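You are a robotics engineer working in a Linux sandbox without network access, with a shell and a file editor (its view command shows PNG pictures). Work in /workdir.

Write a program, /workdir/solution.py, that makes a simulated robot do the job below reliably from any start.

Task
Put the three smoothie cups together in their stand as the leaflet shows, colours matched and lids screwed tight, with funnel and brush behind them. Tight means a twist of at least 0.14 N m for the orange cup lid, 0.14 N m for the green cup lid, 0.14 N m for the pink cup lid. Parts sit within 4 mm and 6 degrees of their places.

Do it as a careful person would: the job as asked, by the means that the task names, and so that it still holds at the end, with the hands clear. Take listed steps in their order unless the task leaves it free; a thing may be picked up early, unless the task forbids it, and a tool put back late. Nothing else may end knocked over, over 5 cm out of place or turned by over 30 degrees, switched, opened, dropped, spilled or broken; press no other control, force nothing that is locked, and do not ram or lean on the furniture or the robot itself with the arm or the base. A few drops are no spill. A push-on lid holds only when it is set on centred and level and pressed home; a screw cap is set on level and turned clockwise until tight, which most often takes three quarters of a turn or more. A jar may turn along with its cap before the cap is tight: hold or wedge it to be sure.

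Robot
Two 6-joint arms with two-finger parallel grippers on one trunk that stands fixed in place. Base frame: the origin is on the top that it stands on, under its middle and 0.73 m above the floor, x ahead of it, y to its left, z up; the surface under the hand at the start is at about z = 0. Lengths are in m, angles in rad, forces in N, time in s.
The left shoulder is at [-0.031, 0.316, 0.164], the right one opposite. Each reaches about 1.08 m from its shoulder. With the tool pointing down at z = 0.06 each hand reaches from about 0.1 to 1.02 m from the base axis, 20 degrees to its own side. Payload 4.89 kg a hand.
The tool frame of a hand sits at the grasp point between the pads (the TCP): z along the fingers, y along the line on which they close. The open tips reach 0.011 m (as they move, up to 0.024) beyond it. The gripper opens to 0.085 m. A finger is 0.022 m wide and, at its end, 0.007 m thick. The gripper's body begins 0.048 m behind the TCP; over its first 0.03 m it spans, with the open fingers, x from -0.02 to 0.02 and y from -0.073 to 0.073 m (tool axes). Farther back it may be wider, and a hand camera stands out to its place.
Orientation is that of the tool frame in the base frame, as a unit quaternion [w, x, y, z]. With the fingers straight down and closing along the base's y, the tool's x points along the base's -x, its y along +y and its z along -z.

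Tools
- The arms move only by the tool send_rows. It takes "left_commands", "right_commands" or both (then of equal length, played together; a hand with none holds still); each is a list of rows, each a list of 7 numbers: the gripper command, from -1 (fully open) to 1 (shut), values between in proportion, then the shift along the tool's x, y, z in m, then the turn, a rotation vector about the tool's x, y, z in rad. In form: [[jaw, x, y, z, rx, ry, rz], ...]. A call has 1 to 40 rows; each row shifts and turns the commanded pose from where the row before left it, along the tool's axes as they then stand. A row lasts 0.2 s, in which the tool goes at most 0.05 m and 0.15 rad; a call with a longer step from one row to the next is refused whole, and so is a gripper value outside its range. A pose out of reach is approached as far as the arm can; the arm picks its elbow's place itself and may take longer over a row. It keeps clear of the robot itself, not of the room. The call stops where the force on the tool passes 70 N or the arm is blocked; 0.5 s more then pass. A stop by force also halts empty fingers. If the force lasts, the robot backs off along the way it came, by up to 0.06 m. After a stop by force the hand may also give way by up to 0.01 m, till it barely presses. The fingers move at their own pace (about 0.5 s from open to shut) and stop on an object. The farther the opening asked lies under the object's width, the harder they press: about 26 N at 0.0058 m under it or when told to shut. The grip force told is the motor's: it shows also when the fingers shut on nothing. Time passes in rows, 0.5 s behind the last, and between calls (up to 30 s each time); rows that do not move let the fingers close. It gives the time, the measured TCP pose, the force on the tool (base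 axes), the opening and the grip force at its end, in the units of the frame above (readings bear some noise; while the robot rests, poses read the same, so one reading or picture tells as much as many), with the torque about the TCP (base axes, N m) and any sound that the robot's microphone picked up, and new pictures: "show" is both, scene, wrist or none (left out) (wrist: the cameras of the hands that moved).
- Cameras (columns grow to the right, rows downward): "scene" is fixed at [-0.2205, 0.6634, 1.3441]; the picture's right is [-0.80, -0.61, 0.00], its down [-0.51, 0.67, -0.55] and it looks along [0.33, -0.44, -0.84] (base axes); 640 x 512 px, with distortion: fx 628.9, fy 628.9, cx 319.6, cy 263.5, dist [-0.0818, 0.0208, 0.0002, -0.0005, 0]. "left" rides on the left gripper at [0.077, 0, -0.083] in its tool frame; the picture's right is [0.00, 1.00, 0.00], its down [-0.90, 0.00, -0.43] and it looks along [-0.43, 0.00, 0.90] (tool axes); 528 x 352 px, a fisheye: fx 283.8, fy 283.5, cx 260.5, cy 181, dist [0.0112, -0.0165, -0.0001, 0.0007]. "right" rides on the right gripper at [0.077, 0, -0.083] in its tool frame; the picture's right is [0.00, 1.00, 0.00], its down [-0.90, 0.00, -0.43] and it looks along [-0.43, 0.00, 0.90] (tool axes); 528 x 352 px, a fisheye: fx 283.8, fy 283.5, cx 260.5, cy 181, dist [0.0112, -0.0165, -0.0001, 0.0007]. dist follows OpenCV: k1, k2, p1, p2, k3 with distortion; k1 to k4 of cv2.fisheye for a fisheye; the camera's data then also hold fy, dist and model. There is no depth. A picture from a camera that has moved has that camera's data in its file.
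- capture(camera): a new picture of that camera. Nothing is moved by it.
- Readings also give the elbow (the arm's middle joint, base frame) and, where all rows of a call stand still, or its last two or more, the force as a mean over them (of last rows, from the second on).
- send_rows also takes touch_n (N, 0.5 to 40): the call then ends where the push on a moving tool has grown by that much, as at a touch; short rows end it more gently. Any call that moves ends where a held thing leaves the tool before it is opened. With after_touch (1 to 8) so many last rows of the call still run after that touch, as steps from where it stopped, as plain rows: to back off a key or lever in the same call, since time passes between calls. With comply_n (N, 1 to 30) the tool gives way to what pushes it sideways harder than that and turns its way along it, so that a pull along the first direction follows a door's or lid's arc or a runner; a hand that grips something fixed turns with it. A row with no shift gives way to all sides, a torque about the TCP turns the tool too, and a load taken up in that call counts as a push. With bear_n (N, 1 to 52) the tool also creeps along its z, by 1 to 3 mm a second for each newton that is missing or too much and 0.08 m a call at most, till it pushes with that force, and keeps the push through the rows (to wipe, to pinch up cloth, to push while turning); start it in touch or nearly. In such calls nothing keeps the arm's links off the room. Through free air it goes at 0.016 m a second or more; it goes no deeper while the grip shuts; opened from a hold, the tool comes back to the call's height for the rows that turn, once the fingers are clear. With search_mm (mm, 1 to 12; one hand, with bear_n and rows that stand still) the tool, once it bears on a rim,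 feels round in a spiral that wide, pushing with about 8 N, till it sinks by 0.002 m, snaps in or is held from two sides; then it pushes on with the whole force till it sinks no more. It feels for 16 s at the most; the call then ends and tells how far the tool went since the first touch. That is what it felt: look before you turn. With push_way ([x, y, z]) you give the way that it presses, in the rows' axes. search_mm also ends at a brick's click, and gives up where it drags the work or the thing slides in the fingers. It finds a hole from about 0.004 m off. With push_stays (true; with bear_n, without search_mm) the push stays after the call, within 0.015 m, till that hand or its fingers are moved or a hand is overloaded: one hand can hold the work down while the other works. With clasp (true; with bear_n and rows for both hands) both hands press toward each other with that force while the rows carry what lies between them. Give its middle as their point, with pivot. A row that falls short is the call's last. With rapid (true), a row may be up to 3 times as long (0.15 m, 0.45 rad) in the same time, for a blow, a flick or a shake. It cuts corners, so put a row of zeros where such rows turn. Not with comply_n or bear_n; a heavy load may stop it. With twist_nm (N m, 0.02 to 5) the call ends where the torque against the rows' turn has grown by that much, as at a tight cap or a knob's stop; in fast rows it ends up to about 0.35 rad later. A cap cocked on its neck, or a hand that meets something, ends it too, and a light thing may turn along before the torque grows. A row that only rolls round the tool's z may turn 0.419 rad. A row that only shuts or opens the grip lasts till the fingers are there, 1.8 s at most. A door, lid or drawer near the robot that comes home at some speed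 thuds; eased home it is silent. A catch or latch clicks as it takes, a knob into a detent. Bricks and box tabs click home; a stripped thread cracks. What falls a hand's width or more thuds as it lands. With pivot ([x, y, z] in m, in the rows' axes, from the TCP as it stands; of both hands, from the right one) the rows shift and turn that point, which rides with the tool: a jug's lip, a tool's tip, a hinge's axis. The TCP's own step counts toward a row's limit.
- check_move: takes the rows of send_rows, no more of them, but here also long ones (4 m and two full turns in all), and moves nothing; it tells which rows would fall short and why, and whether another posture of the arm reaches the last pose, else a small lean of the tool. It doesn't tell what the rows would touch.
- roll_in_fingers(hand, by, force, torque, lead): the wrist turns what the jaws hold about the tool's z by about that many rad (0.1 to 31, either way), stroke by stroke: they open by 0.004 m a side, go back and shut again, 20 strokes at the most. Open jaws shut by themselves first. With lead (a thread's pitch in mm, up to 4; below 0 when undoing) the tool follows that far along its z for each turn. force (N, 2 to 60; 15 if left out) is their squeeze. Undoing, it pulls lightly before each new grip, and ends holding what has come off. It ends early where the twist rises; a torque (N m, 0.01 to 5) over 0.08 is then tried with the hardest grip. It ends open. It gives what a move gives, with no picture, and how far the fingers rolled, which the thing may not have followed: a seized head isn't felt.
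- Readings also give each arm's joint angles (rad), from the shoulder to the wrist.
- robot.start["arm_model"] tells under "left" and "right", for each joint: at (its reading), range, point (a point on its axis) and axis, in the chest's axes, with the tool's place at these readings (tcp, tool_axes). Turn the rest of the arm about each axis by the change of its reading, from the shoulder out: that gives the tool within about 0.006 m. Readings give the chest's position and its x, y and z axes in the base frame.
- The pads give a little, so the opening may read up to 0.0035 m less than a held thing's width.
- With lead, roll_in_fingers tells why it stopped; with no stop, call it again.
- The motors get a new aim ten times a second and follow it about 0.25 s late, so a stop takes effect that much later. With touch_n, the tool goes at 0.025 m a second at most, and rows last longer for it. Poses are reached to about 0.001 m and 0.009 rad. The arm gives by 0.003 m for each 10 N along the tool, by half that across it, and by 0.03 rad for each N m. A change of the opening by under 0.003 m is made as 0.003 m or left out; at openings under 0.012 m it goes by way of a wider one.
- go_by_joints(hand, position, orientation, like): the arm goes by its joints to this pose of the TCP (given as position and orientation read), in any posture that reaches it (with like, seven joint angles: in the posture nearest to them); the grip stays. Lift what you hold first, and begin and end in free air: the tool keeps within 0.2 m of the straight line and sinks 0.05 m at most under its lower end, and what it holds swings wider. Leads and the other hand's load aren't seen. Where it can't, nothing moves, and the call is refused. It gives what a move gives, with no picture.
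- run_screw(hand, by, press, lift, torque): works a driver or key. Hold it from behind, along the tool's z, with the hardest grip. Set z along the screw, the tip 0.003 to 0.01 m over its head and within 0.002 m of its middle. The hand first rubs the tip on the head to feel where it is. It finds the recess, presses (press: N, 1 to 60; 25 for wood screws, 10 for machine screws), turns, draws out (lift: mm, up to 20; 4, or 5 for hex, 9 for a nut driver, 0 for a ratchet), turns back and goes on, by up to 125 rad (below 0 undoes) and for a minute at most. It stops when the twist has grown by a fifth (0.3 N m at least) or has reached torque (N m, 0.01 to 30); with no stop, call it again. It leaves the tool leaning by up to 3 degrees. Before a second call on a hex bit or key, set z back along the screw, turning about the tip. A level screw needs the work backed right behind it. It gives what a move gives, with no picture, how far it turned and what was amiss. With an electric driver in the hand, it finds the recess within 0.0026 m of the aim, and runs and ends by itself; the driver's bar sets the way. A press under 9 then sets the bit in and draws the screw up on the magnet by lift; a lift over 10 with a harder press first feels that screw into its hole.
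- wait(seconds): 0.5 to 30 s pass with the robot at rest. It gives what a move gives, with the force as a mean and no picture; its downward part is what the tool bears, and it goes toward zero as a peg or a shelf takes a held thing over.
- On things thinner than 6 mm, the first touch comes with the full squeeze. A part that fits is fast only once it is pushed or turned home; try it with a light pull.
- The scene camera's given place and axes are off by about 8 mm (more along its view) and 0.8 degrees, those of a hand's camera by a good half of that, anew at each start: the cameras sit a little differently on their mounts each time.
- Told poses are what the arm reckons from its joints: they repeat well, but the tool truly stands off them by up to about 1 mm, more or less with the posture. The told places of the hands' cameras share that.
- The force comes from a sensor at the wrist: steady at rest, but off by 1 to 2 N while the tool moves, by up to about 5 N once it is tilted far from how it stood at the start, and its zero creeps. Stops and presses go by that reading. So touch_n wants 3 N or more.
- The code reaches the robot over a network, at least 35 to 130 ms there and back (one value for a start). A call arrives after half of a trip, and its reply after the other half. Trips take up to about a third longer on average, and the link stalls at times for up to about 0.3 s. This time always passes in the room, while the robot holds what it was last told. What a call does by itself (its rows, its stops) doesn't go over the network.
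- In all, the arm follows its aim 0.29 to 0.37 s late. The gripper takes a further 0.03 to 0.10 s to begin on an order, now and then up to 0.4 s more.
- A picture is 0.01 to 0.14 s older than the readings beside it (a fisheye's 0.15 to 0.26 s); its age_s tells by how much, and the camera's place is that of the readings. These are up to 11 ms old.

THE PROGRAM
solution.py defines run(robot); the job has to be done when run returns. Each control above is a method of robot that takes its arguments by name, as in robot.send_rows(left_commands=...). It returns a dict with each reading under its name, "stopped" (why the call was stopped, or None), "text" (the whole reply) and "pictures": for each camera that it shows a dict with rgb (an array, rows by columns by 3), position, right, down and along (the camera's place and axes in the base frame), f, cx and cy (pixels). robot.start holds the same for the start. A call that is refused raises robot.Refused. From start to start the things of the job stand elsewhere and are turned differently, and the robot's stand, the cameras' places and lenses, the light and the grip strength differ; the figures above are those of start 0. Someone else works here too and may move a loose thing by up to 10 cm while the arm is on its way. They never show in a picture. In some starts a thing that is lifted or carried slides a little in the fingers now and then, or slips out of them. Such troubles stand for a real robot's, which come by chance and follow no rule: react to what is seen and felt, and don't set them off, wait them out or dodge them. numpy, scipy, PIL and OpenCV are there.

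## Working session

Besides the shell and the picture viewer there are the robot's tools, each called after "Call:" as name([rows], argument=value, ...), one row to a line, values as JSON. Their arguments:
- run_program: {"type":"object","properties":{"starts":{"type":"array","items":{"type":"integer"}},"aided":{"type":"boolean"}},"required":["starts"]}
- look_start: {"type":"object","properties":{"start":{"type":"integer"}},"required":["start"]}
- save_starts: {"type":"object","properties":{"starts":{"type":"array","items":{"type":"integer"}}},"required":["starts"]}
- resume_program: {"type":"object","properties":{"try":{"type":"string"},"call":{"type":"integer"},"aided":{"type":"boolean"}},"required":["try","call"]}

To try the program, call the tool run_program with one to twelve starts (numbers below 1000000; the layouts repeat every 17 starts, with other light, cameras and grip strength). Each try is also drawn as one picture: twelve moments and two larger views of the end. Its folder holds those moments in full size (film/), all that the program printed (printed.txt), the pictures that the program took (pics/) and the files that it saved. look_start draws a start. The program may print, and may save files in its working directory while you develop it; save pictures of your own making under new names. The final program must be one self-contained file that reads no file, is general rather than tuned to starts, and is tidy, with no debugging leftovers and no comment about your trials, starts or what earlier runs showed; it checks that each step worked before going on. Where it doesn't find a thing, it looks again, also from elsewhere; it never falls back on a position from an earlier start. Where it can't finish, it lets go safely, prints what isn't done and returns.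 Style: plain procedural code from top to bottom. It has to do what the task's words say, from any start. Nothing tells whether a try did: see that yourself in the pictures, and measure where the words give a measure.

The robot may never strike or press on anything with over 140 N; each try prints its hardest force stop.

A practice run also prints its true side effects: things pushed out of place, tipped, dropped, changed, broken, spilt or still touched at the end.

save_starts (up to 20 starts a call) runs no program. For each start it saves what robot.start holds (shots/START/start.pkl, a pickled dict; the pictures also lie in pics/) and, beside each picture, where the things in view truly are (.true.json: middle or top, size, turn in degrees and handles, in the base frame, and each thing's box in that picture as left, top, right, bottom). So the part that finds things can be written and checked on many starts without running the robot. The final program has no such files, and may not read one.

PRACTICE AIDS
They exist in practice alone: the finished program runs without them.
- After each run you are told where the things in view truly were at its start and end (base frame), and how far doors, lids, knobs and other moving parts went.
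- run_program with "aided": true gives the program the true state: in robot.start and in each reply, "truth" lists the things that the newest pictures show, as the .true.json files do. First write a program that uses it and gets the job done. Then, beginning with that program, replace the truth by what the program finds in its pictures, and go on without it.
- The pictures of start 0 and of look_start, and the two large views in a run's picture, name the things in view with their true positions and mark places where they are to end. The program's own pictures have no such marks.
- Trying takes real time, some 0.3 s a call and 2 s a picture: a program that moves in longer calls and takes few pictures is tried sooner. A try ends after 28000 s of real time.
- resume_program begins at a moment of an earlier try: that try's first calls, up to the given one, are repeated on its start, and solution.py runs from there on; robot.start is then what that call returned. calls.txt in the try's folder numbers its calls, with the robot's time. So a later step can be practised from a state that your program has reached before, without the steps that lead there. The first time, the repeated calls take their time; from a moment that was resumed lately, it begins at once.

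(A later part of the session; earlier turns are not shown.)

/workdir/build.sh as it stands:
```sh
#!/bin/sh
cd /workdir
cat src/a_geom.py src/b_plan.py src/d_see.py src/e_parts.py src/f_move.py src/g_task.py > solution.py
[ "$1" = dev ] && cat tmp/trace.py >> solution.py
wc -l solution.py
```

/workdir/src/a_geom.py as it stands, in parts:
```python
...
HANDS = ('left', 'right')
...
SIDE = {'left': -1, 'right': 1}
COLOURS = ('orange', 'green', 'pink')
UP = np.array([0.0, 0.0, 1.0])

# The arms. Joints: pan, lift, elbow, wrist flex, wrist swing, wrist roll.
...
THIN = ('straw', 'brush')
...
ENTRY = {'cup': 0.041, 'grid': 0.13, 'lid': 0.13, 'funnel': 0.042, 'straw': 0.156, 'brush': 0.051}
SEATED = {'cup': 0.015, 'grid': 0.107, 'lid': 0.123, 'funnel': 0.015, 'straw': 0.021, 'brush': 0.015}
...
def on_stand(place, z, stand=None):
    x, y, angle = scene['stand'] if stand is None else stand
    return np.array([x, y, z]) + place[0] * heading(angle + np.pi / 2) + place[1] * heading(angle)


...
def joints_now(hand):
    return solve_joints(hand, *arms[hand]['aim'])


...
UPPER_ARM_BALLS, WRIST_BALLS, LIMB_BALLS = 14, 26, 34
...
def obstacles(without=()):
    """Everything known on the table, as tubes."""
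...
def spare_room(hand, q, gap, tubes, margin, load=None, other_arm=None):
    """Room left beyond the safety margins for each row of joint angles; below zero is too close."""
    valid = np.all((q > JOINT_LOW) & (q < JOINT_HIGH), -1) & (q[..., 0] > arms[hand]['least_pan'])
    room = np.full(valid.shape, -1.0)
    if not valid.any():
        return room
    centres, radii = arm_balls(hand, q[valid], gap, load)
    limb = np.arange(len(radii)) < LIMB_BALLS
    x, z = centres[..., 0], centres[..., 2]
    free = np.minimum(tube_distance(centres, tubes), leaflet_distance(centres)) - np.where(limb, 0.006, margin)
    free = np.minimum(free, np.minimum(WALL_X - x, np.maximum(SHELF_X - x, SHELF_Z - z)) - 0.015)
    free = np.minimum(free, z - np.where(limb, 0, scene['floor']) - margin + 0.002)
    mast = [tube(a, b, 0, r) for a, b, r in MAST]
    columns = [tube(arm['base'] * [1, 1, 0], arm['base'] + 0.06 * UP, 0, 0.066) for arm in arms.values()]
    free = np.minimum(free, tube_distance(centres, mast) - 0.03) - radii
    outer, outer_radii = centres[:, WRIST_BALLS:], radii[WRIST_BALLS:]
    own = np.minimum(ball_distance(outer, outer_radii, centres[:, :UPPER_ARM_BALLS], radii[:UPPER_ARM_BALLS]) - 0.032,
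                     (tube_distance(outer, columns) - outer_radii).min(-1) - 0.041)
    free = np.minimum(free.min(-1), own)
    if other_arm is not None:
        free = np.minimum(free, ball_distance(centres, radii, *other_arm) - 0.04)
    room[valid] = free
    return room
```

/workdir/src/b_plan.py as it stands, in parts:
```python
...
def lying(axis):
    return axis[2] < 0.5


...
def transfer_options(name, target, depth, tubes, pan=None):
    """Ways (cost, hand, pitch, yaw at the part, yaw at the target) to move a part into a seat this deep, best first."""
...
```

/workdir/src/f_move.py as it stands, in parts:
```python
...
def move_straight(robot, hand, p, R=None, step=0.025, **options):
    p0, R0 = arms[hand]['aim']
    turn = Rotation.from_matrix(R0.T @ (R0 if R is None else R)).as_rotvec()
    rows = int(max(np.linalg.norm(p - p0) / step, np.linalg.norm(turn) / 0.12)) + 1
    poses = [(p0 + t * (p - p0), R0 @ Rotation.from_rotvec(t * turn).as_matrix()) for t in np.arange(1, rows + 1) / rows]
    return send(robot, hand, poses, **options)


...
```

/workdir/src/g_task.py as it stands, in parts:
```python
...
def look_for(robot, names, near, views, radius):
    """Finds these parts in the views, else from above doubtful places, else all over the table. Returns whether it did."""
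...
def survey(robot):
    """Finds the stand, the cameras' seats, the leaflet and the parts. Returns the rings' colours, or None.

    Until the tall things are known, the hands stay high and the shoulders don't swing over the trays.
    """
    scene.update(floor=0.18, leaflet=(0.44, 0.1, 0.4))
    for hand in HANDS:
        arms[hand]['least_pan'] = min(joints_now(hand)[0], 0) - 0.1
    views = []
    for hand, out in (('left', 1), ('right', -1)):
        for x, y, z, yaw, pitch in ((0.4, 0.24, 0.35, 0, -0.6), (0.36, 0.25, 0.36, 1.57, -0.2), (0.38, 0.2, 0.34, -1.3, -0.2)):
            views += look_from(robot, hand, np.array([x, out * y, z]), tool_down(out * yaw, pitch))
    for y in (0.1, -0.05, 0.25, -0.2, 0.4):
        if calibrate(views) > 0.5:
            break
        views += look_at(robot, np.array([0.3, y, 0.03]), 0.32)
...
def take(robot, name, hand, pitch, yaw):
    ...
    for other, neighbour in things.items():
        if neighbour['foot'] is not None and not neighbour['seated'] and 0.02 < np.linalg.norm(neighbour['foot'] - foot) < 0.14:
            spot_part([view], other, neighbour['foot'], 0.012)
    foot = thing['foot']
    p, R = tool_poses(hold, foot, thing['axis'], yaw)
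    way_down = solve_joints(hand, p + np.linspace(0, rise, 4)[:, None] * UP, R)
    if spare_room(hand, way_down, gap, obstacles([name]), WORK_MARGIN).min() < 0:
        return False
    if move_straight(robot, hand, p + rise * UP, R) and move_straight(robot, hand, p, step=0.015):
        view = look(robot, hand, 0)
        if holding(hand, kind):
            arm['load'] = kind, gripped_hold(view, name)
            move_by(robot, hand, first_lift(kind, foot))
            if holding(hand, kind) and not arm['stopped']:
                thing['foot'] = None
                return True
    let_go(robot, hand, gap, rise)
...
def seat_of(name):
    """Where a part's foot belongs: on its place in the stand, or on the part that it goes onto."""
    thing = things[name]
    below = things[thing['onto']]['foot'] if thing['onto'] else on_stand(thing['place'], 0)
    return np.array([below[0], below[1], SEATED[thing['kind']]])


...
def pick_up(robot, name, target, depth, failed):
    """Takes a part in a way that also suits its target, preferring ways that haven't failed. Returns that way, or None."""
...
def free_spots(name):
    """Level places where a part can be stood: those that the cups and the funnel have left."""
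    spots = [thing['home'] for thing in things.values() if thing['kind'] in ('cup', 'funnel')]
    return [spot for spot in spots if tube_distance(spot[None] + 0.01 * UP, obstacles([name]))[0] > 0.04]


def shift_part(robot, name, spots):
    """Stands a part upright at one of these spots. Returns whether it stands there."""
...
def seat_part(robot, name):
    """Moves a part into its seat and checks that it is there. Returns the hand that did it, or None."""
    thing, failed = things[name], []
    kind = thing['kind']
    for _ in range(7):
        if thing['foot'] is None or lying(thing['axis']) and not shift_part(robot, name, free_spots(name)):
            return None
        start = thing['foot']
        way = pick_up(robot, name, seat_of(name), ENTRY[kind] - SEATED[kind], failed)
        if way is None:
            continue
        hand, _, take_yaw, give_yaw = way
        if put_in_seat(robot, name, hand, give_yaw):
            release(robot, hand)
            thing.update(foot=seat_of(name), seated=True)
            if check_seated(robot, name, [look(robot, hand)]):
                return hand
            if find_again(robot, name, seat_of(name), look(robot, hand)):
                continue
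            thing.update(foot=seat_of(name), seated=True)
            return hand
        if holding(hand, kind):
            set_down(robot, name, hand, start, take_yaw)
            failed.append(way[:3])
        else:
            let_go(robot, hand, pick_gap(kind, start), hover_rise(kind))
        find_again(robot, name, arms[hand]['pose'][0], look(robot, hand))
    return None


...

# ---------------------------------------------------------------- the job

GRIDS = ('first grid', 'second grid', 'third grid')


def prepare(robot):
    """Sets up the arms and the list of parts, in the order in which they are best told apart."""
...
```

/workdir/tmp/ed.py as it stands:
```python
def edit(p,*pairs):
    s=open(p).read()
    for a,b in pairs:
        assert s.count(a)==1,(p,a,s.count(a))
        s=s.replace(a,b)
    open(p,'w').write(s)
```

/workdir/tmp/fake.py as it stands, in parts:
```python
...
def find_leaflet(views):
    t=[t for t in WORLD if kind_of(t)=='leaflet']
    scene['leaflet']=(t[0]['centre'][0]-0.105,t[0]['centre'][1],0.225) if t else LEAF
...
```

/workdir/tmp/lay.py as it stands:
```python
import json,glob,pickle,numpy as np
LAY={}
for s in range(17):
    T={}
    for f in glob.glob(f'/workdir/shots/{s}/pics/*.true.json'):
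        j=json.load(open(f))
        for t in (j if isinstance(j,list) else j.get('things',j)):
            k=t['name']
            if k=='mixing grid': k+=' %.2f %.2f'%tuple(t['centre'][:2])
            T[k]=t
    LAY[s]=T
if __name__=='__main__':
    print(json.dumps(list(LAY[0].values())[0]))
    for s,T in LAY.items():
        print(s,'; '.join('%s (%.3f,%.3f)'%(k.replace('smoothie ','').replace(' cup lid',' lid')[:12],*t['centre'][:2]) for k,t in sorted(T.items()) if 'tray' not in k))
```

```bash
cd /workdir && cat tmp/fake.py tmp/trace.py tmp/st.py tmp/ed.py; ls runs | tail -30
```

```text
import sys,time,pickle,io,contextlib; sys.path.insert(0,'/workdir/tmp')
import glob
src=''.join(open(f).read() for f in sorted(glob.glob('/workdir/src/?_*.py')))
from lay import LAY
import copy
STUB='''
FAKE=True
def foot_of(t): return np.array([*t['centre'][:2],t['foot_top_z'][0]])
def kind_of(t): return ([c for c in ('tray','stand','leaflet','hopper','grid','lid','funnel','brush','straw','cup') if c in t['name']])[0]
def make_view(hand,picture): return view_from(hand,*arms[hand]['pose'])
def calibrate(views):
    t=[t for t in WORLD if kind_of(t)=='stand'][0]; scene['stand']=np.array([*t['centre'][:2],np.radians(t['yaw']+90)]); return 0.8
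def find_leaflet(views):
    t=[t for t in WORLD if kind_of(t)=='leaflet']
    scene['leaflet']=(t[0]['centre'][0]-0.105,t[0]['centre'][1],0.225) if t else LEAF
def find_part(views,name,centre,radius):
    th=things[name]
    for t in WORLD:
        f=foot_of(t)
        if kind_of(t)==th['kind'] and (th['colour']=='white' or th['colour'] in t['name']) and np.linalg.norm((f-centre)[:2] if len(centre)>2 else f[:2]-centre)<radius and vacant(f[None],name)[0]:
            top=f+height_of(th['kind'])*UP
            if any(unit(camera_of(v)[0]-f)[2]>0.8 for v in best_views(views,top,20)): return 0.5,f
            if radius<0.02 and best_views(views,top,20): return 0.5,f
            if best_views(views,top,20): return 0.15,f
    return 0,None
def find_lying_cup(views,name,centre,radius): return 0,None,UP
def fit_holder(views,name): return things[name]['foot']
def gripped_hold(view,name): return view['R'].T@(things[name]['foot']-view['p']),view['R'].T@UP
def carried_hold(views,kind,hold): return hold
def refit_stand(views): return True
def refit_seated(views,name): return True
def ring_colours(views): return list(COLOURS)
'''
def one(s,edit=None):
    G={}; exec(src,G); exec(STUB,G); np=G['np']; Rotation=G['Rotation']
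    exec("def sight_lid(view,name):\n    things[name]['foot']=things[name]['foot']*[1,1,0]+[0,0,0.118]; return True",G)
    exec(open('/workdir/tmp/trace.py').read(),G); G['LEAF']={1:(.441,.096,.225),6:(.492,.181,.225),7:(.503,.213,.225),8:(.502,.104,.225),9:(.44,.156,.225),10:(.488,.182,.225),11:(.501,.205,.225),12:(.494,.134,.225)}.get(s,(.49,.1,.225))
    class Robot:
        def __init__(S):
            S.start=pickle.load(open(f'/workdir/shots/{s}/start.pkl','rb')); S.T=G['WORLD']=copy.deepcopy(list(LAY[s].values())); S.P={}; S.gap={}; S.held={}; S.rows=0; S.calls=0
            if edit: edit(S.T)
            for h in ('left','right'):
                w,x,y,z=S.start[h+'_orientation']; S.P[h]=(np.array(S.start[h+'_position']),Rotation.from_quat([x,y,z,w]).as_matrix()); S.gap[h]=0.085; S.held[h]=None
        def reply(S,stop=None,pic=None):
            r={'stopped':stop,'text':'','clock':S.rows*0.2+S.calls*0.6,'pictures':{}}; S.calls+=1
            if pic: r['pictures'][pic]={'rgb':np.zeros((2,2,3),np.uint8)}
            for h in S.P:
                x,y,z,w=Rotation.from_matrix(S.P[h][1]).as_quat(); r.update({h+'_position':S.P[h][0].round(4).tolist(),h+'_orientation':[w,x,y,z],h+'_finger_gap':S.gap[h],h+'_force':[0,0,max(0,(S.held[h][3]-S.P[h][0][2])/0.0003) if S.held[h] and S.held[h][2] else 0]})
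            return r
        def capture(S,camera): return S.reply(pic=camera)
        def send_rows(S,show=None,touch_n=None,twist_nm=None,**k):
            h='left' if 'left_commands' in k else 'right'; rows=k[h+'_commands']; assert 0<len(rows)<=40
            for r in rows[:1 if twist_nm else 40]:
                assert np.linalg.norm(r[1:4])<=0.05 and np.linalg.norm(r[4:])<=0.15,r
                p,R=S.P[h]; S.P[h]=(p+R@r[1:4],R@Rotation.from_rotvec(r[4:]).as_matrix()); S.rows+=1
            if touch_n: S.P[h]=(S.P[h][0]+[0,0,0.006],S.P[h][1])
            p,R=S.P[h]; g=0.085*(1-rows[-1][0])/2
            if g==0 and S.held[h] is None:
                t=min([t for t in S.T if G['kind_of'](t) in G['GRIP']],key=lambda t:np.linalg.norm(np.array([*t['centre'][:2],t['foot_top_z'][1]-(0.07 if 'brush' in t['name'] else 0)])-p))
                kind=G['kind_of'](t)
                S.held[h]=(t,R.T@(np.array(t['centre'])-p),t['foot_top_z'][0]>0.1 and kind=='lid',p[2]); S.gap[h]=G['GRIP'][kind][0]
            if S.held[h] and not S.held[h][2]:
                t,c,_,_=S.held[h]; c=p+R@c; dz=c[2]-t['centre'][2]; t['centre']=list(c); t['foot_top_z']=[z+dz for z in t['foot_top_z']]
            if g>0: S.held[h]=None; S.gap[h]=g
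            return S.reply('touch' if touch_n or twist_nm else None)
    robot=Robot(); out=io.StringIO(); t0=time.time()
    with contextlib.redirect_stdout(out): G['run'](robot)
    print(s,'%.0fs'%(time.time()-t0),'survey views',sum(l['tag'].startswith('survey') for l in G['LOG']),out.getvalue().replace('\n',' ').replace('All parts are in place and the lids are tight.','OK'),flush=True)
    return G['LINES']
if __name__=='__main__':
    for s in map(int,sys.argv[1:]):
        open(f'/workdir/tmp/fake{s}.txt','w').write('\n'.join(one(s)))


# ================= development tracing
import pickle, time, copy, traceback, sys
LOG, LINES, STACK, EVENTS, TRUTH = [], [], [], [], {}
def _f(x):
    if isinstance(x, dict): return 'view%s' % x.get('n', '') if 'balls' in x else 'dict'
    if isinstance(x, (list, tuple)): return '(' + ','.join(_f(i) for i in list(x)[:7]) + ')'
    if isinstance(x, np.ndarray): return '[' + ' '.join('%.4f' % v for v in x) + ']' if x.ndim == 1 and len(x) < 8 else 'M'
    if isinstance(x, (float, np.floating)): return '%.3f' % x
    return str(x) if isinstance(x, (str, int, bool, np.bool_, type(None))) else ''
def _say(text): LINES.append('  ' * len(STACK) + text)
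def _wrap(name, enter=False):
    f = globals()[name]
    def g(*a, **k):
        args = ' '.join(_f(x) for x in a).strip(); t0 = time.process_time()
        if enter: _say('%s %s' % (name, args))
        STACK.append(name + ''.join(' ' + x for x in a if isinstance(x, str) and x not in HANDS))
        try: r = f(*a, **k)
        finally: STACK.pop()
        _say('%s %s -> %s  %.1fs' % (name, '' if enter else args, _f(r), time.process_time() - t0))
        if name == 'find_again' and not any(s.startswith('free_grids') for s in STACK): EVENTS.append('again:%s:%s' % (a[1], r))
        if name == 'withdraw' and STACK: EVENTS.append('withdraw@' + STACK[-1])
        if name == 'free_grids' and time.process_time() - t0 > 8: EVENTS.append('staged?')
        if name in ('take', 'lower', 'put_in_seat', 'seat_part', 'shift_part', 'screw_lid', 'check_seated', 'sight_lid', 'view_seat', 'travel') and (r is None or not r):
            EVENTS.append('%s@%s' % (name, STACK[-1] if STACK else ''))
        if name == 'carried_hold' and np.linalg.norm(r[0] - a[2][0]) > 0.002: EVENTS.append('slid:%s:%s' % (a[1], ((r[0] - a[2][0]) * 1000).round().astype(int).tolist()))
        return r
    globals()[name] = g
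for _n in ('survey', 'look_for', 'look_at', 'find_again', 'take', 'view_seat', 'lower', 'put_in_seat', 'set_down', 'seat_part', 'shift_part', 'check_seated', 'free_grids', 'screw_lid', 'travel', 'withdraw'): _wrap(_n, True)
for _n in ('calibrate', 'find_part', 'find_lying_cup', 'fit_holder', 'fit_held', 'carried_hold', 'refit_stand', 'refit_seated', 'sight_lid', 'plan_transfer', 'ring_colours', 'twist'): _wrap(_n)
_fit_pose = fit_pose
def fit_pose(views, kind, origin, *a, **k):
    r = _fit_pose(views, kind, origin, *a, **k)
    if STACK and STACK[-1].split()[0] in ('refit_stand', 'refit_seated', 'sight_lid', 'fit_holder'): _say('fit %s share %.2f moved %s' % (kind, r[2], ((r[0] - origin) * 1000).round(1)))
    return r
_make_view = make_view
def make_view(hand, picture):
    v = _make_view(hand, picture); v['n'] = len(LOG)
    d = {k: x for k, x in picture.items() if k != 'rgb'}; d['png'] = cv2.imencode('.png', picture['rgb'])[1]
    LOG.append(dict(hand=hand, tag='/'.join(STACK), pic=d, pose=arms[hand]['pose'], aim=arms[hand]['aim'], opening=arms[hand]['opening'], truth=TRUTH.get('now'),
        other=arms[OTHER[hand]]['pose'], things=copy.deepcopy(things), load=arms[hand]['load'], scene=copy.deepcopy(scene), mounts=[arms[h]['mount'] for h in HANDS]))
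    _say('VIEW %d' % v['n']); return v
class _Robot:
    def __init__(S, r): S.r, S.start, S.n, S.clock, S.Refused = r, r.start, 0, 0, getattr(r, 'Refused', KeyError)
    def capture(S, **k):
        S.n += 1; r = S.r.capture(**k); TRUTH['now'] = r.get('truth'); return r
    def send_rows(S, **k):
        S.n += 1; r = S.r.send_rows(**k); h = 'left' if 'left_commands' in k else 'right'; S.clock = r['clock']
        p, R = arms[h]['aim']
        for row in k[h + '_commands']: p, R = p + R @ row[1:4], R @ Rotation.from_rotvec(row[4:]).as_matrix()
        e = (np.array(r[h + '_position']) - p) * 1000; o = [x for x in k if 'commands' not in x]
        extra = [l for l in r['text'].split('\n') if 'sound' in l or 'heard' in l or 'search' in l]
        _say('#%d t%.0f %s x%d %s at %s err %s F %s gap %.4f %s %s' % (S.n, r['clock'], h[0], len(k[h + '_commands']), ','.join(o), r[h + '_position'], e.round(1).tolist(), r[h + '_force'], r[h + '_finger_gap'], (r['stopped'] or '')[:90], ' '.join(extra)[:260]))
        top = STACK[-1].split()[0] if STACK else ''
        if 'search_mm' in k: EVENTS.append('rim:' + [s for s in STACK if s.startswith(('seat_part', 'shift_part'))][-1][10:])
        elif r['stopped'] and not o: EVENTS.append('STOP#%d:%s' % (S.n, r['stopped'][:30]))
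        elif not o and np.linalg.norm(e) > 4 and top != 'screw_lid': EVENTS.append('miss#%d:%.0f' % (S.n, np.linalg.norm(e)))
        return r
_run = run
def run(robot):
    R = _Robot(robot)
    try: _run(R)
    except Exception: _say(traceback.format_exc()); EVENTS.append('CRASH ' + traceback.format_exc()[-400:])
    print('t %.0f calls %d views %d' % (R.clock, R.n, len(LOG)), ' | '.join(dict.fromkeys(EVENTS))[:700])
    if not globals().get('FAKE'):
        pickle.dump(LOG, open('log.pkl', 'wb')); open('trace.txt', 'w').write('\n'.join(LINES))
"""restore program state from a log.pkl entry"""
import glob,pickle,copy,cv2,numpy as np,functools
def program():
    G={}; exec(''.join(open(f).read() for f in sorted(glob.glob('/workdir/src/?_*.py'))),G); return G
@functools.lru_cache(4)
def log(run): return pickle.load(open(glob.glob(f'/workdir/runs/{run}/log.pkl')[0],'rb'))
START=pickle.load(open('/workdir/shots/0/start.pkl','rb'))
def pic(e):
    d=dict(e['pic']); d['rgb']=cv2.imdecode(d.pop('png'),cv2.IMREAD_UNCHANGED); return d
def restore(G,run,n,mounts=None):
    L=log(run); e=L[n]; A=G['arms']
    for i,h in enumerate(('left','right')):
        pose=e['pose'] if e['hand']==h else e['other']
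        lens=pic([x for x in L if x['hand']==h][0])
        A[h]=dict(base=np.array(START['chest position'])+START['arm_model'][h]['point'][0],lens=lens,mount=(mounts or e['mounts'])[i],gap=e['opening'] if e['hand']==h else 0.06,opening=e['opening'] if e['hand']==h else 0.06,load=e['load'] if e['hand']==h else None,pose=pose,aim=pose,least_pan=-np.pi)
    G['things'].clear(); G['things'].update(copy.deepcopy(e['things'])); G['scene'].clear(); G['scene'].update(copy.deepcopy(e['scene']))
    return G['make_view'](e['hand'],pic(e))
def truth(run,n,name): return [t for t in log(run)[n]['truth'] if name in t['name']]
def edit(p,*pairs):
    s=open(p).read()
    for a,b in pairs:
        assert s.count(a)==1,(p,a,s.count(a))
        s=s.replace(a,b)
    open(p,'w').write(s)
019_start27
019_start28
019_start29
020_start19
020_start27
020_start30
020_start31
020_start32
020_start33
020_start34
020_start44
020_start48
020_start53
020_start60
020_start62
021_start44
022_start100
022_start101
022_start102
022_start103
022_start104
022_start105
022_start106
022_start107
022_start108
022_start31
022_start44
022_start53
023_start44
024_start44
```

```bash
cd /workdir && cat tmp/t_chk.py; echo ------; cat tmp/t_hyp.py; echo -----; cat tmp/t_ly1.py; echo ----; cat tmp/lay.py
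```

```text
import sys,re,pickle; sys.path.insert(0,'/workdir/tmp')
import st, numpy as np
G=st.program(); globals().update(G)
class Rb: start=pickle.load(open('/workdir/shots/10/start.pkl','rb'))
prepare(Rb); scene.update(floor=0,leaflet=(0.488,0.18,0.225))
for h in HANDS: arms[h]['least_pan']=-np.pi
L=pickle.load(open('runs/021_start44/chk.pkl','rb'))
foot=np.array([0.092,0.315,0])
def parts(p,R,gap):
    q=solve_joints('left',p,R); c,r=arm_balls('left',q,gap)
    b=arms['left']['base']
    col=tube(b*[1,1,0],b+0.06*UP,0,0.066); fl=tube(b*[1,1,0],b*[1,1,0.5],0,0.08)
    D=np.linalg.norm(c[:,None]-c[None],axis=2)-r[:,None]-r[None]
    s=D[WRIST_BALLS:,:UPPER_ARM_BALLS]; i=np.unravel_index(s.argmin(),s.shape)
    s2=D[WRIST_BALLS:,:4]; i2=np.unravel_index(s2.argmin(),s2.shape)
    dc=tube_distance(c[WRIST_BALLS:],[col])-r[WRIST_BALLS:]; df=tube_distance(c[WRIST_BALLS:],[fl])-r[WRIST_BALLS:]
    m=tube_distance(c,[tube(a,b,0,r) for a,b,r in MAST])-r
    return 'q %s sh %.3f(%d,%d) col %.3f(%d) fl %.3f(%d) mast %.3f(%d) room %.3f'%(q.round(2),s.min(),i[0]+WRIST_BALLS,i[1],dc.min(),dc.argmin()+WRIST_BALLS,df.min(),df.argmin()+WRIST_BALLS,m.min(),m.argmin(),spare_room('left',q[None],gap,[],0.001)[0])
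for pitch,yaw,gap,r in L:
    if gap<0.08: continue
    t=r.get('left hand would fall short')
    p,R=tool_poses(nominal_hold('grid',pitch),foot,UP,yaw)
    via=p+[0.06,-0.08,0.1]; hov=p+0.048*UP
    if t:
        row=int(re.search(r'\(row (\d)',t)[1]); short=float(re.search(r'short by ([\d.]+)',t)[1])
        a,b=(via,hov) if row==2 else (hov,p)
        lim=b+unit(a-b)*short
        print(pitch,round(yaw,2),'row',row,short,'LIM',parts(lim,R,gap))
    else: print(pitch,round(yaw,2),'OK          END',parts(p,R,gap))
------
import sys,pickle,glob; sys.path.insert(0,'/workdir/tmp')
import st, numpy as np
G=st.program(); globals().update({k:v for k,v in G.items() if k!='run'})
rows=[]
for r in sorted(x.split('/')[-2] for x in glob.glob('runs/0[12][0289]_*/log.pkl')):
    L=st.log(r)
    try: st.restore(G,r,0)
    except Exception as e: continue
    for n,e in enumerate(L):
        h=e['hand']; q=solve_joints(h,*e['pose'])
        p,R,(inw,elb,end,link)=arm_frames(h,q); b=arms[h]['base']
        for name,t in e['things'].items():
            if t['foot'] is None: continue
            T=part_tubes(t['kind'],t['foot'])
            cap=tube_distance(b+0.138*inw+np.linspace(0,1,30)[:,None]*(elb-b),T).min()
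            c,rad=arm_balls(h,q,OPEN); cyl=(tube_distance(c[:24],T)-rad[:24]).min()
            fore=tube_distance(elb+np.linspace(0,1,30)[:,None]*(end-elb),T).min()
            wr=(tube_distance(c[39:47],T)-rad[39:47]).min()
            top=t['foot']+height_of(t['kind'])*UP-b
            rows.append((cap,cyl,fore,wr,r,n,h,name,q[0],q[1],top@inw,top@heading(SIDE[h]*q[0]),top[2]))
pickle.dump(rows,open('tmp/hyp.pkl','wb'))
for k,lab in enumerate(('upper-arm axis','cyl model','forearm axis','wrist')):
    print(lab); seen=set()
    for x in sorted(rows,key=lambda x:x[k]):
        if (x[4],x[7]) in seen: continue
        seen.add((x[4],x[7])); print('  cap %.3f cyl %.3f fore %.3f wr %.3f %s %d %s %s pan %.2f lift %.2f ax %.3f lat %.3f z %.3f'%x)
        if len(seen)>(8 if k<2 else 4): break
-----
import sys,time; sys.path.insert(0,'/workdir/tmp')
import st, numpy as np, cv2
G=st.program()
for n in list(range(36,56)):
    v=st.restore(G,'020_start53',n); G['things']['orange cup']['foot']=None; t0=time.time()
    c=np.array([0.39,0.21,0]); s,f,a=G['find_lying_cup']([v],'orange cup',c,0.22); t1=time.time()-t0
    u=G['find_part']([v],'orange cup',c,0.22)[0]
    print(n,'%.2f'%s,None if f is None else ((f+0.0575*a).round(4),np.degrees(np.arctan2(a[1],a[0])).round(1)),'upright %.2f'%u,'%.1fs'%t1,G['camera_of'](v)[0].round(2))
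----
import json,glob,pickle,numpy as np
LAY={}
for s in range(17):
    T={}
    for f in glob.glob(f'/workdir/shots/{s}/pics/*.true.json'):
        j=json.load(open(f))
        for t in (j if isinstance(j,list) else j.get('things',j)):
            k=t['name']
            if k=='mixing grid': k+=' %.2f %.2f'%tuple(t['centre'][:2])
            T[k]=t
    LAY[s]=T
if __name__=='__main__':
    print(json.dumps(list(LAY[0].values())[0]))
    for s,T in LAY.items():
        print(s,'; '.join('%s (%.3f,%.3f)'%(k.replace('smoothie ','').replace(' cup lid',' lid')[:12],*t['centre'][:2]) for k,t in sorted(T.items()) if 'tray' not in k))
```

```bash
cd /workdir && export OMP_NUM_THREADS=1 && python - <<'E'
import sys; sys.path.insert(0,'tmp')
from ed import edit
edit('src/a_geom.py',("radii[:UPPER_ARM_BALLS]) - 0.032,","radii[:UPPER_ARM_BALLS]) - 0.013,"))
E
timeout 100 python tmp/t_chk.py | cut -c1-190 | head -60; timeout 50 python tmp/lay.py | cut -c1-420
```

```text
0.6 1.31 row 2 0.007 LIM q [ 1.01 -0.55  2.63  1.65  2.    2.41] sh 0.009(66,0) col 0.025(56) fl 0.013(56) mast 0.115(32) room -0.016
0.6 1.57 row 2 0.013 LIM q [ 0.88 -0.5   2.59  1.61  1.94  2.55] sh 0.011(65,0) col 0.041(56) fl 0.029(56) mast 0.133(34) room -0.002
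0.6 1.83 row 2 0.014 LIM q [ 0.75 -0.48  2.57  1.57  1.88  2.66] sh 0.010(65,0) col 0.054(56) fl 0.041(56) mast 0.150(34) room -0.003
0.6 2.09 row 2 0.014 LIM q [ 0.6  -0.49  2.57  1.53  1.82  2.77] sh 0.008(65,0) col 0.048(41) fl 0.036(41) mast 0.178(34) room -0.005
0.6 2.36 row 2 0.016 LIM q [ 0.45 -0.5   2.57  1.49  1.76  2.86] sh 0.006(65,0) col 0.038(41) fl 0.026(41) mast 0.174(0) room -1.000
-0.6 4.45 row 2 0.007 LIM q [ 1.01 -0.55  2.63  1.65  2.   -0.73] sh 0.009(51,0) col 0.025(43) fl 0.013(43) mast 0.115(32) room -0.016
-0.6 4.71 row 2 0.013 LIM q [ 0.88 -0.5   2.59  1.61  1.94 -0.6 ] sh 0.011(50,0) col 0.031(34) fl 0.029(43) mast 0.135(32) room -0.010
-0.6 4.97 row 2 0.014 LIM q [ 0.75 -0.48  2.57  1.57  1.88 -0.48] sh 0.010(50,0) col 0.032(34) fl 0.041(43) mast 0.167(32) room -0.009
-0.6 5.24 row 2 0.014 LIM q [ 0.6  -0.49  2.57  1.53  1.82 -0.37] sh 0.008(50,0) col 0.032(34) fl 0.036(58) mast 0.184(0) room -0.009
-0.6 5.5 row 2 0.016 LIM q [ 0.45 -0.5   2.57  1.49  1.76 -0.28] sh 0.006(50,0) col 0.034(34) fl 0.026(58) mast 0.174(0) room -0.007
-0.6 5.76 row 2 0.026 LIM q [ 0.31 -0.52  2.56  1.45  1.69 -0.18] sh 0.003(34,0) col 0.035(58) fl 0.026(58) mast 0.167(0) room -0.010
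0.75 1.05 row 2 0.013 LIM q [ 1.23 -0.41  2.61  1.66  2.12  2.43] sh 0.028(66,0) col 0.019(56) fl 0.011(56) mast 0.076(32) room -0.022
0.75 1.31 row 2 0.004 LIM q [ 1.1  -0.37  2.59  1.61  2.04  2.56] sh 0.022(65,0) col 0.024(56) fl 0.012(56) mast 0.082(32) room -0.017
0.75 1.57 row 3 0.041 LIM q [ 0.96 -0.33  2.58  1.61  1.97  2.67] sh 0.020(65,0) col 0.034(56) fl 0.020(56) mast 0.107(32) room -0.007
0.75 1.83 OK          END q [ 0.8  -0.18  2.63  1.77  1.91  2.76] sh 0.039(29,3) col 0.046(56) fl 0.032(56) mast 0.135(33) room 0.005
0.75 2.09 row 3 0.038 LIM q [ 0.64 -0.31  2.57  1.55  1.84  2.84] sh 0.016(65,0) col 0.037(41) fl 0.023(41) mast 0.176(34) room -0.004
-0.75 4.19 row 2 0.013 LIM q [ 1.23 -0.41  2.61  1.66  2.12 -0.71] sh 0.028(51,0) col 0.019(43) fl 0.011(43) mast 0.076(32) room -0.022
-0.75 4.45 row 2 0.004 LIM q [ 1.1  -0.37  2.59  1.61  2.04 -0.58] sh 0.022(50,0) col 0.024(43) fl 0.012(43) mast 0.082(32) room -0.017
-0.75 4.71 row 3 0.041 LIM q [ 0.96 -0.33  2.58  1.61  1.97 -0.47] sh 0.020(50,0) col 0.034(43) fl 0.020(43) mast 0.107(32) room -0.007
-0.75 4.97 OK          END q [ 0.8  -0.18  2.63  1.77  1.91 -0.38] sh 0.035(34,0) col 0.040(34) fl 0.032(43) mast 0.135(33) room -0.001
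-0.75 5.24 row 3 0.038 LIM q [ 0.64 -0.31  2.57  1.55  1.84 -0.31] sh 0.016(50,0) col 0.037(58) fl 0.023(58) mast 0.183(52) room -0.004
-0.75 5.5 row 3 0.047 LIM q [ 0.47 -0.36  2.56  1.48  1.79 -0.24] sh 0.006(50,0) col 0.025(58) fl 0.012(58) mast 0.174(0) room -0.016
-0.75 5.76 row 2 0.016 LIM q [ 0.32 -0.37  2.54  1.43  1.71 -0.15] sh 0.006(47,0) col 0.028(58) fl 0.018(58) mast 0.167(0) room -0.013
0.9 0.79 row 2 0.02 LIM q [ 1.43 -0.3   2.61  1.66  2.25  2.45] sh 0.044(66,0) col 0.017(56) fl 0.009(57) mast 0.072(32) room -0.024
0.9 1.05 row 2 0.014 LIM q [ 1.31 -0.23  2.56  1.6   2.16  2.58] sh 0.041(65,0) col 0.021(56) fl 0.012(56) mast 0.046(32) room -0.020
0.9 1.31 row 2 0.004 LIM q [ 1.17 -0.2   2.53  1.56  2.07  2.69] sh 0.033(65,0) col 0.026(56) fl 0.013(56) mast 0.052(32) room -0.015
0.9 1.57 row 3 0.038 LIM q [ 1.01 -0.15  2.53  1.57  2.    2.77] sh 0.034(65,0) col 0.035(56) fl 0.021(56) mast 0.082(32) room -0.006
0.9 1.83 OK          END q [ 0.85 -0.01  2.56  1.7   1.93  2.84] sh 0.053(65,0) col 0.047(56) fl 0.033(56) mast 0.108(32) room 0.006
-0.9 3.93 row 2 0.02 LIM q [ 1.43 -0.3   2.61  1.66  2.25 -0.69] sh 0.044(51,0) col 0.017(43) fl 0.009(42) mast 0.072(32) room -0.024
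-0.9 4.19 row 2 0.014 LIM q [ 1.31 -0.23  2.56  1.6   2.16 -0.56] sh 0.041(50,0) col 0.021(43) fl 0.012(43) mast 0.046(32) room -0.020
-0.9 4.45 row 2 0.004 LIM q [ 1.17 -0.2   2.53  1.56  2.07 -0.45] sh 0.033(50,0) col 0.026(43) fl 0.013(43) mast 0.052(32) room -0.015
-0.9 4.71 row 3 0.038 LIM q [ 1.01 -0.15  2.53  1.57  2.   -0.37] sh 0.034(50,0) col 0.035(43) fl 0.021(43) mast 0.082(32) room -0.006
-0.9 4.97 OK          END q [ 0.85 -0.01  2.56  1.7   1.93 -0.3 ] sh 0.050(34,0) col 0.047(43) fl 0.033(43) mast 0.108(32) room 0.006
-0.9 5.24 row 3 0.03 LIM q [ 0.68 -0.12  2.53  1.54  1.86 -0.24] sh 0.032(50,0) col 0.039(58) fl 0.025(58) mast 0.162(33) room -0.002
-0.9 5.5 row 3 0.049 LIM q [ 0.5  -0.19  2.51  1.44  1.8  -0.18] sh 0.013(47,0) col 0.027(58) fl 0.014(58) mast 0.176(0) room -0.014
-0.9 5.76 row 2 0.012 LIM q [ 0.33 -0.21  2.5   1.41  1.72 -0.12] sh 0.008(43,0) col 0.025(58) fl 0.015(58) mast 0.168(0) room -0.016
{"name": "smoothie cup stand", "centre": [0.284, 0.099, 0.026], "size": [0.27, 0.152, 0.051], "yaw": -87.0, "tilt": 0, "foot_top_z": [0.0, 0.051], "box": [260, -18, 452, 107]}
0 filling funn (0.256,0.315); green lid (0.330,-0.142); green cup (0.411,0.316); green straw (0.211,-0.270); mixing grid  (0.146,0.299); mixing grid  (0.310,0.526); mixing grid  (0.324,0.411); orange lid (0.308,-0.351); orange cup (0.411,0.416); orange straw (0.225,-0.131); pink lid (0.369,-0.251); pink cup (0.410,0.516); pink straw (0.218,-0.201); cup leaflet (0.599,0.078); cup stand (0.284,0.099); straw brush (0.20
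1 filling funn (0.226,0.323); green lid (0.298,-0.120); green cup (0.355,0.315); green straw (0.189,-0.257); mixing grid  (0.109,0.284); mixing grid  (0.255,0.525); mixing grid  (0.272,0.406); orange lid (0.291,-0.330); orange cup (0.371,0.403); orange straw (0.193,-0.117); pink lid (0.345,-0.227); pink cup (0.355,0.515); pink straw (0.191,-0.187); cup stand (0.289,0.092); straw brush (0.186,-0.327)
2 filling funn (0.250,0.215); green lid (0.330,-0.237); green cup (0.413,0.196); green straw (0.221,-0.373); mixing grid  (0.089,0.254); mixing grid  (0.305,0.295); mixing grid  (0.305,0.425); orange lid (0.338,-0.458); orange cup (0.390,0.294); orange straw (0.225,-0.233); pink lid (0.377,-0.343); pink cup (0.405,0.415); pink straw (0.223,-0.303); cup leaflet (0.584,0.001); cup stand (0.247,-0.002); straw brush (0.2
3 filling funn (0.263,0.198); green lid (0.308,-0.227); green cup (0.405,0.215); green straw (0.222,-0.380); mixing grid  (0.094,0.250); mixing grid  (0.305,0.295); mixing grid  (0.317,0.401); orange lid (0.335,-0.435); orange cup (0.405,0.315); orange straw (0.204,-0.241); pink lid (0.371,-0.324); pink cup (0.405,0.415); pink straw (0.213,-0.310); cup stand (0.280,0.000); straw brush (0.231,-0.449)
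4 filling funn (0.288,0.435); green lid (0.323,-0.012); green cup (0.405,0.444); green straw (0.218,-0.152); mixing grid  (0.222,0.526); mixing grid  (0.303,0.522); mixing grid  (0.300,0.652); orange lid (0.323,-0.222); orange cup (0.402,0.544); orange straw (0.218,-0.012); pink lid (0.373,-0.117); pink cup (0.400,0.644); pink straw (0.218,-0.082); cup stand (0.259,0.213); straw brush (0.218,-0.222)
5 filling funn (0.200,0.315); green lid (0.297,-0.146); green cup (0.336,0.332); green straw (0.187,-0.282); mixing grid  (0.098,0.258); mixing grid  (0.255,0.395); mixing grid  (0.255,0.525); orange lid (0.285,-0.341); orange cup (0.355,0.415); orange straw (0.192,-0.142); pink lid (0.343,-0.253); pink cup (0.355,0.515); pink straw (0.189,-0.212); cup leaflet (0.545,0.025); cup stand (0.257,0.092); straw brush (0.18
6 feed hopper (0.465,0.608); filling funn (0.254,0.420); green lid (0.314,-0.046); green cup (0.409,0.415); green straw (0.212,-0.188); mixing grid  (0.249,0.565); mixing grid  (0.312,0.498); mixing grid  (0.315,0.628); orange lid (0.319,-0.256); orange cup (0.412,0.515); orange straw (0.209,-0.048); pink lid (0.367,-0.150); pink cup (0.415,0.615); pink straw (0.211,-0.118); cup stand (0.336,0.195); straw brush (0.21
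7 feed hopper (0.465,0.608); filling funn (0.250,0.415); green lid (0.346,-0.054); green cup (0.405,0.415); green straw (0.218,-0.174); mixing grid  (0.148,0.505); mixing grid  (0.305,0.495); mixing grid  (0.305,0.625); orange lid (0.310,-0.261); orange cup (0.405,0.515); orange straw (0.242,-0.036); pink lid (0.377,-0.166); pink cup (0.405,0.615); pink straw (0.230,-0.105); cup stand (0.294,0.186); straw brush (0.20
8 filling funn (0.250,0.318); green lid (0.332,-0.144); green cup (0.405,0.320); green straw (0.218,-0.278); mixing grid  (0.161,0.302); mixing grid  (0.303,0.529); mixing grid  (0.319,0.420); orange lid (0.318,-0.354); orange cup (0.404,0.420); orange straw (0.227,-0.138); pink lid (0.375,-0.252); pink cup (0.403,0.520); pink straw (0.222,-0.208); cup leaflet (0.607,0.104); cup stand (0.316,0.088); straw brush (0.21
9 filling funn (0.223,0.353); green lid (0.284,-0.078); green cup (0.355,0.365); green straw (0.182,-0.236); mixing grid  (0.100,0.541); mixing grid  (0.255,0.445); mixing grid  (0.262,0.548); orange lid (0.291,-0.299); orange cup (0.355,0.465); orange straw (0.172,-0.097); pink lid (0.334,-0.191); pink cup (0.355,0.565); pink straw (0.177,-0.166); cup stand (0.263,0.134); straw brush (0.186,-0.306)
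10 filling funn (0.254,0.318); green lid (0.324,-0.134); green cup (0.409,0.315); green straw (0.207,-0.264); mixing grid  (0.092,0.315); mixing grid  (0.310,0.397); mixing grid  (0.313,0.527); orange lid (0.305,-0.343); orange cup (0.411,0.415); orange straw (0.220,-0.124); pink lid (0.364,-0.243); pink cup (0.413,0.515); pink straw (0.213,-0.194); cup stand (0.335,0.066); straw brush (0.200,-0.333)
11 filling funn (0.289,0.402); green lid (0.326,-0.022); green cup (0.421,0.416); green straw (0.211,-0.154); mixing grid  (0.145,0.584); mixing grid  (0.305,0.495); mixing grid  (0.305,0.625); orange lid (0.311,-0.231); orange cup (0.405,0.515); orange straw (0.221,-0.015); pink lid (0.385,-0.134); pink cup (0.392,0.621); pink straw (0.216,-0.084); cup stand (0.302,0.204); straw brush (0.206,-0.224)
12 filling funn (0.252,0.427); green lid (0.339,-0.038); green cup (0.407,0.425); green straw (0.223,-0.197); mixing grid  (0.244,0.572); mixing grid  (0.310,0.636); mixing grid  (0.325,0.505); orange lid (0.331,-0.263); orange cup (0.408,0.525); orange straw (0.218,-0.057); pink lid (0.377,-0.156); pink cup (0.407,0.637); pink straw (0.221,-0.127); cup stand (0.271,0.178); straw brush (0.226,-0.267)
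13 filling funn (0.261,0.334); green lid (0.331,-0.146); green cup (0.416,0.338); green straw (0.216,-0.278); mixing grid  (0.148,0.266); mixing grid  (0.314,0.416); mixing grid  (0.310,0.545); orange lid (0.316,-0.355); orange cup (0.413,0.438); orange straw (0.226,-0.138); pink lid (0.373,-0.254); pink cup (0.411,0.538); pink straw (0.221,-0.208); cup stand (0.338,0.083); straw brush (0.211,-0.348)
14 filling funn (0.250,0.415); green lid (0.334,-0.036); green cup (0.405,0.415); green straw (0.233,-0.179); mixing grid  (0.105,0.602); mixing grid  (0.305,0.495); mixing grid  (0.305,0.625); orange lid (0.340,-0.246); orange cup (0.407,0.504); orange straw (0.229,-0.039); pink lid (0.387,-0.139); pink cup (0.405,0.615); pink straw (0.231,-0.109); cup stand (0.250,0.188); straw brush (0.235,-0.249)
15 filling funn (0.250,0.415); green lid (0.335,-0.032); green cup (0.403,0.387); green straw (0.224,-0.167); mixing grid  (0.151,0.517); mixing grid  (0.305,0.495); mixing grid  (0.322,0.590); orange lid (0.326,-0.241); orange cup (0.408,0.505); orange straw (0.230,-0.027); pink lid (0.380,-0.139); pink cup (0.405,0.615); pink straw (0.227,-0.097); cup stand (0.279,0.189); straw brush (0.221,-0.237)
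16 filling funn (0.232,0.322); green lid (0.295,-0.124); green cup (0.361,0.338); green straw (0.179,-0.256); mixing grid  (0.198,0.485); mixing grid  (0.259,0.403); mixing grid  (0.275,0.502); orange lid (0.279,-0.333); orange cup (0.362,0.438); orange straw (0.190,-0.116); pink lid (0.336,-0.232); pink cup (0.364,0.538); pink straw (0.185,-0.186); cup stand (0.225,0.110); straw brush (0.174,-0.325)
```

```bash
cd /workdir && export OMP_NUM_THREADS=1 && python - <<'E'
import sys; sys.path.insert(0,'tmp')
from ed import edit
edit('src/g_task.py',
("arms[hand]['least_pan'] = min(joints_now(hand)[0], 0) - 0.1","arms[hand]['least_pan'] = min(joints_now(hand)[0] - 0.02, -0.1)"),
("""    find_leaflet(views)
    for hand in HANDS:
""","""    find_leaflet(views)
    look_for(robot, [name for name in things if name not in ('funnel', *GRIDS)], on_stand((0, 0), 0), views, 1)
    for hand in HANDS:
"""),
("move_straight(robot, hand, p, step=0.015):","move_straight(robot, hand, p, step=0.005, touch_n=8):"),
("""    kind = thing['kind']
    for _ in range(7):
        if thing['foot'] is None or lying(thing['axis']) and not shift_part(robot, name, free_spots(name)):
            return None
        start = thing['foot']
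        way = pick_up(robot, name, seat_of(name), ENTRY[kind] - SEATED[kind], failed)
""","""    kind = thing['kind']
    depth = ENTRY[kind] - SEATED[kind]
    for _ in range(7):
        if thing['foot'] is None:
            return None
        if lying(thing['axis']) or not transfer_options(name, seat_of(name), depth, obstacles([name])):
            if kind in THIN or not shift_part(robot, name, free_spots(name)):
                return None
        start = thing['foot']
        way = pick_up(robot, name, seat_of(name), depth, failed)
"""),
('''    """Moves a part into its seat and checks that it is there. Returns the hand that did it, or None."""''',
'''    """Moves a part into its seat, if need be by way of a free spot, and checks it. Returns the hand that did it, or None."""'''),
("GRIDS = ('first grid', 'second grid', 'third grid')\n\n\n",""),
("# ---------------------------------------------------------------- the job\n\n","# ---------------------------------------------------------------- the job\n\n"),
)
edit('src/a_geom.py',("COLOURS = ('orange', 'green', 'pink')\n","COLOURS = ('orange', 'green', 'pink')\nGRIDS = ('first grid', 'second grid', 'third grid')\n"))
edit('tmp/fake.py',("            if touch_n: S.P[h]","            if touch_n==8: touch_n=None\n            if touch_n: S.P[h]"))
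E
(timeout 500 python tmp/fake.py 10 16 9 2 0 1 3 4 5 > tmp/o1.txt 2>&1 &  timeout 500 python tmp/fake.py 6 7 8 11 12 13 14 15 > tmp/o2.txt 2>&1; wait); cat tmp/o1.txt tmp/o2.txt | cut -c1-400
```

```text
10 13s survey views 12 OK t 554 calls 364 views 88 view_seat@put_in_seat brush 
16 15s survey views 12 OK t 562 calls 369 views 89  
9 13s survey views 15 OK t 574 calls 378 views 92  
2 15s survey views 12 OK t 545 calls 362 views 88 view_seat@put_in_seat green straw 
0 13s survey views 12 OK t 553 calls 367 views 89  
1 13s survey views 12 OK t 553 calls 367 views 89  
3 14s survey views 12 OK t 551 calls 363 views 88 view_seat@put_in_seat green straw 
4 26s survey views 16 OK t 598 calls 399 views 97 travel@look_at 
5 13s survey views 12 OK t 564 calls 368 views 89  
6 14s survey views 15 OK t 568 calls 377 views 92 travel@survey 
7 13s survey views 17 OK t 582 calls 383 views 94  
8 14s survey views 12 OK t 558 calls 367 views 89  
11 14s survey views 17 OK t 586 calls 385 views 94  
12 13s survey views 17 OK t 588 calls 384 views 94  
13 14s survey views 12 OK t 554 calls 367 views 89  
14 18s survey views 17 OK t 630 calls 418 views 102 travel@look_at 
15 17s survey views 17 OK t 607 calls 401 views 98 travel@look_at 
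```

```bash
cd /workdir && ./build.sh dev
```

```text
1613 solution.py
```

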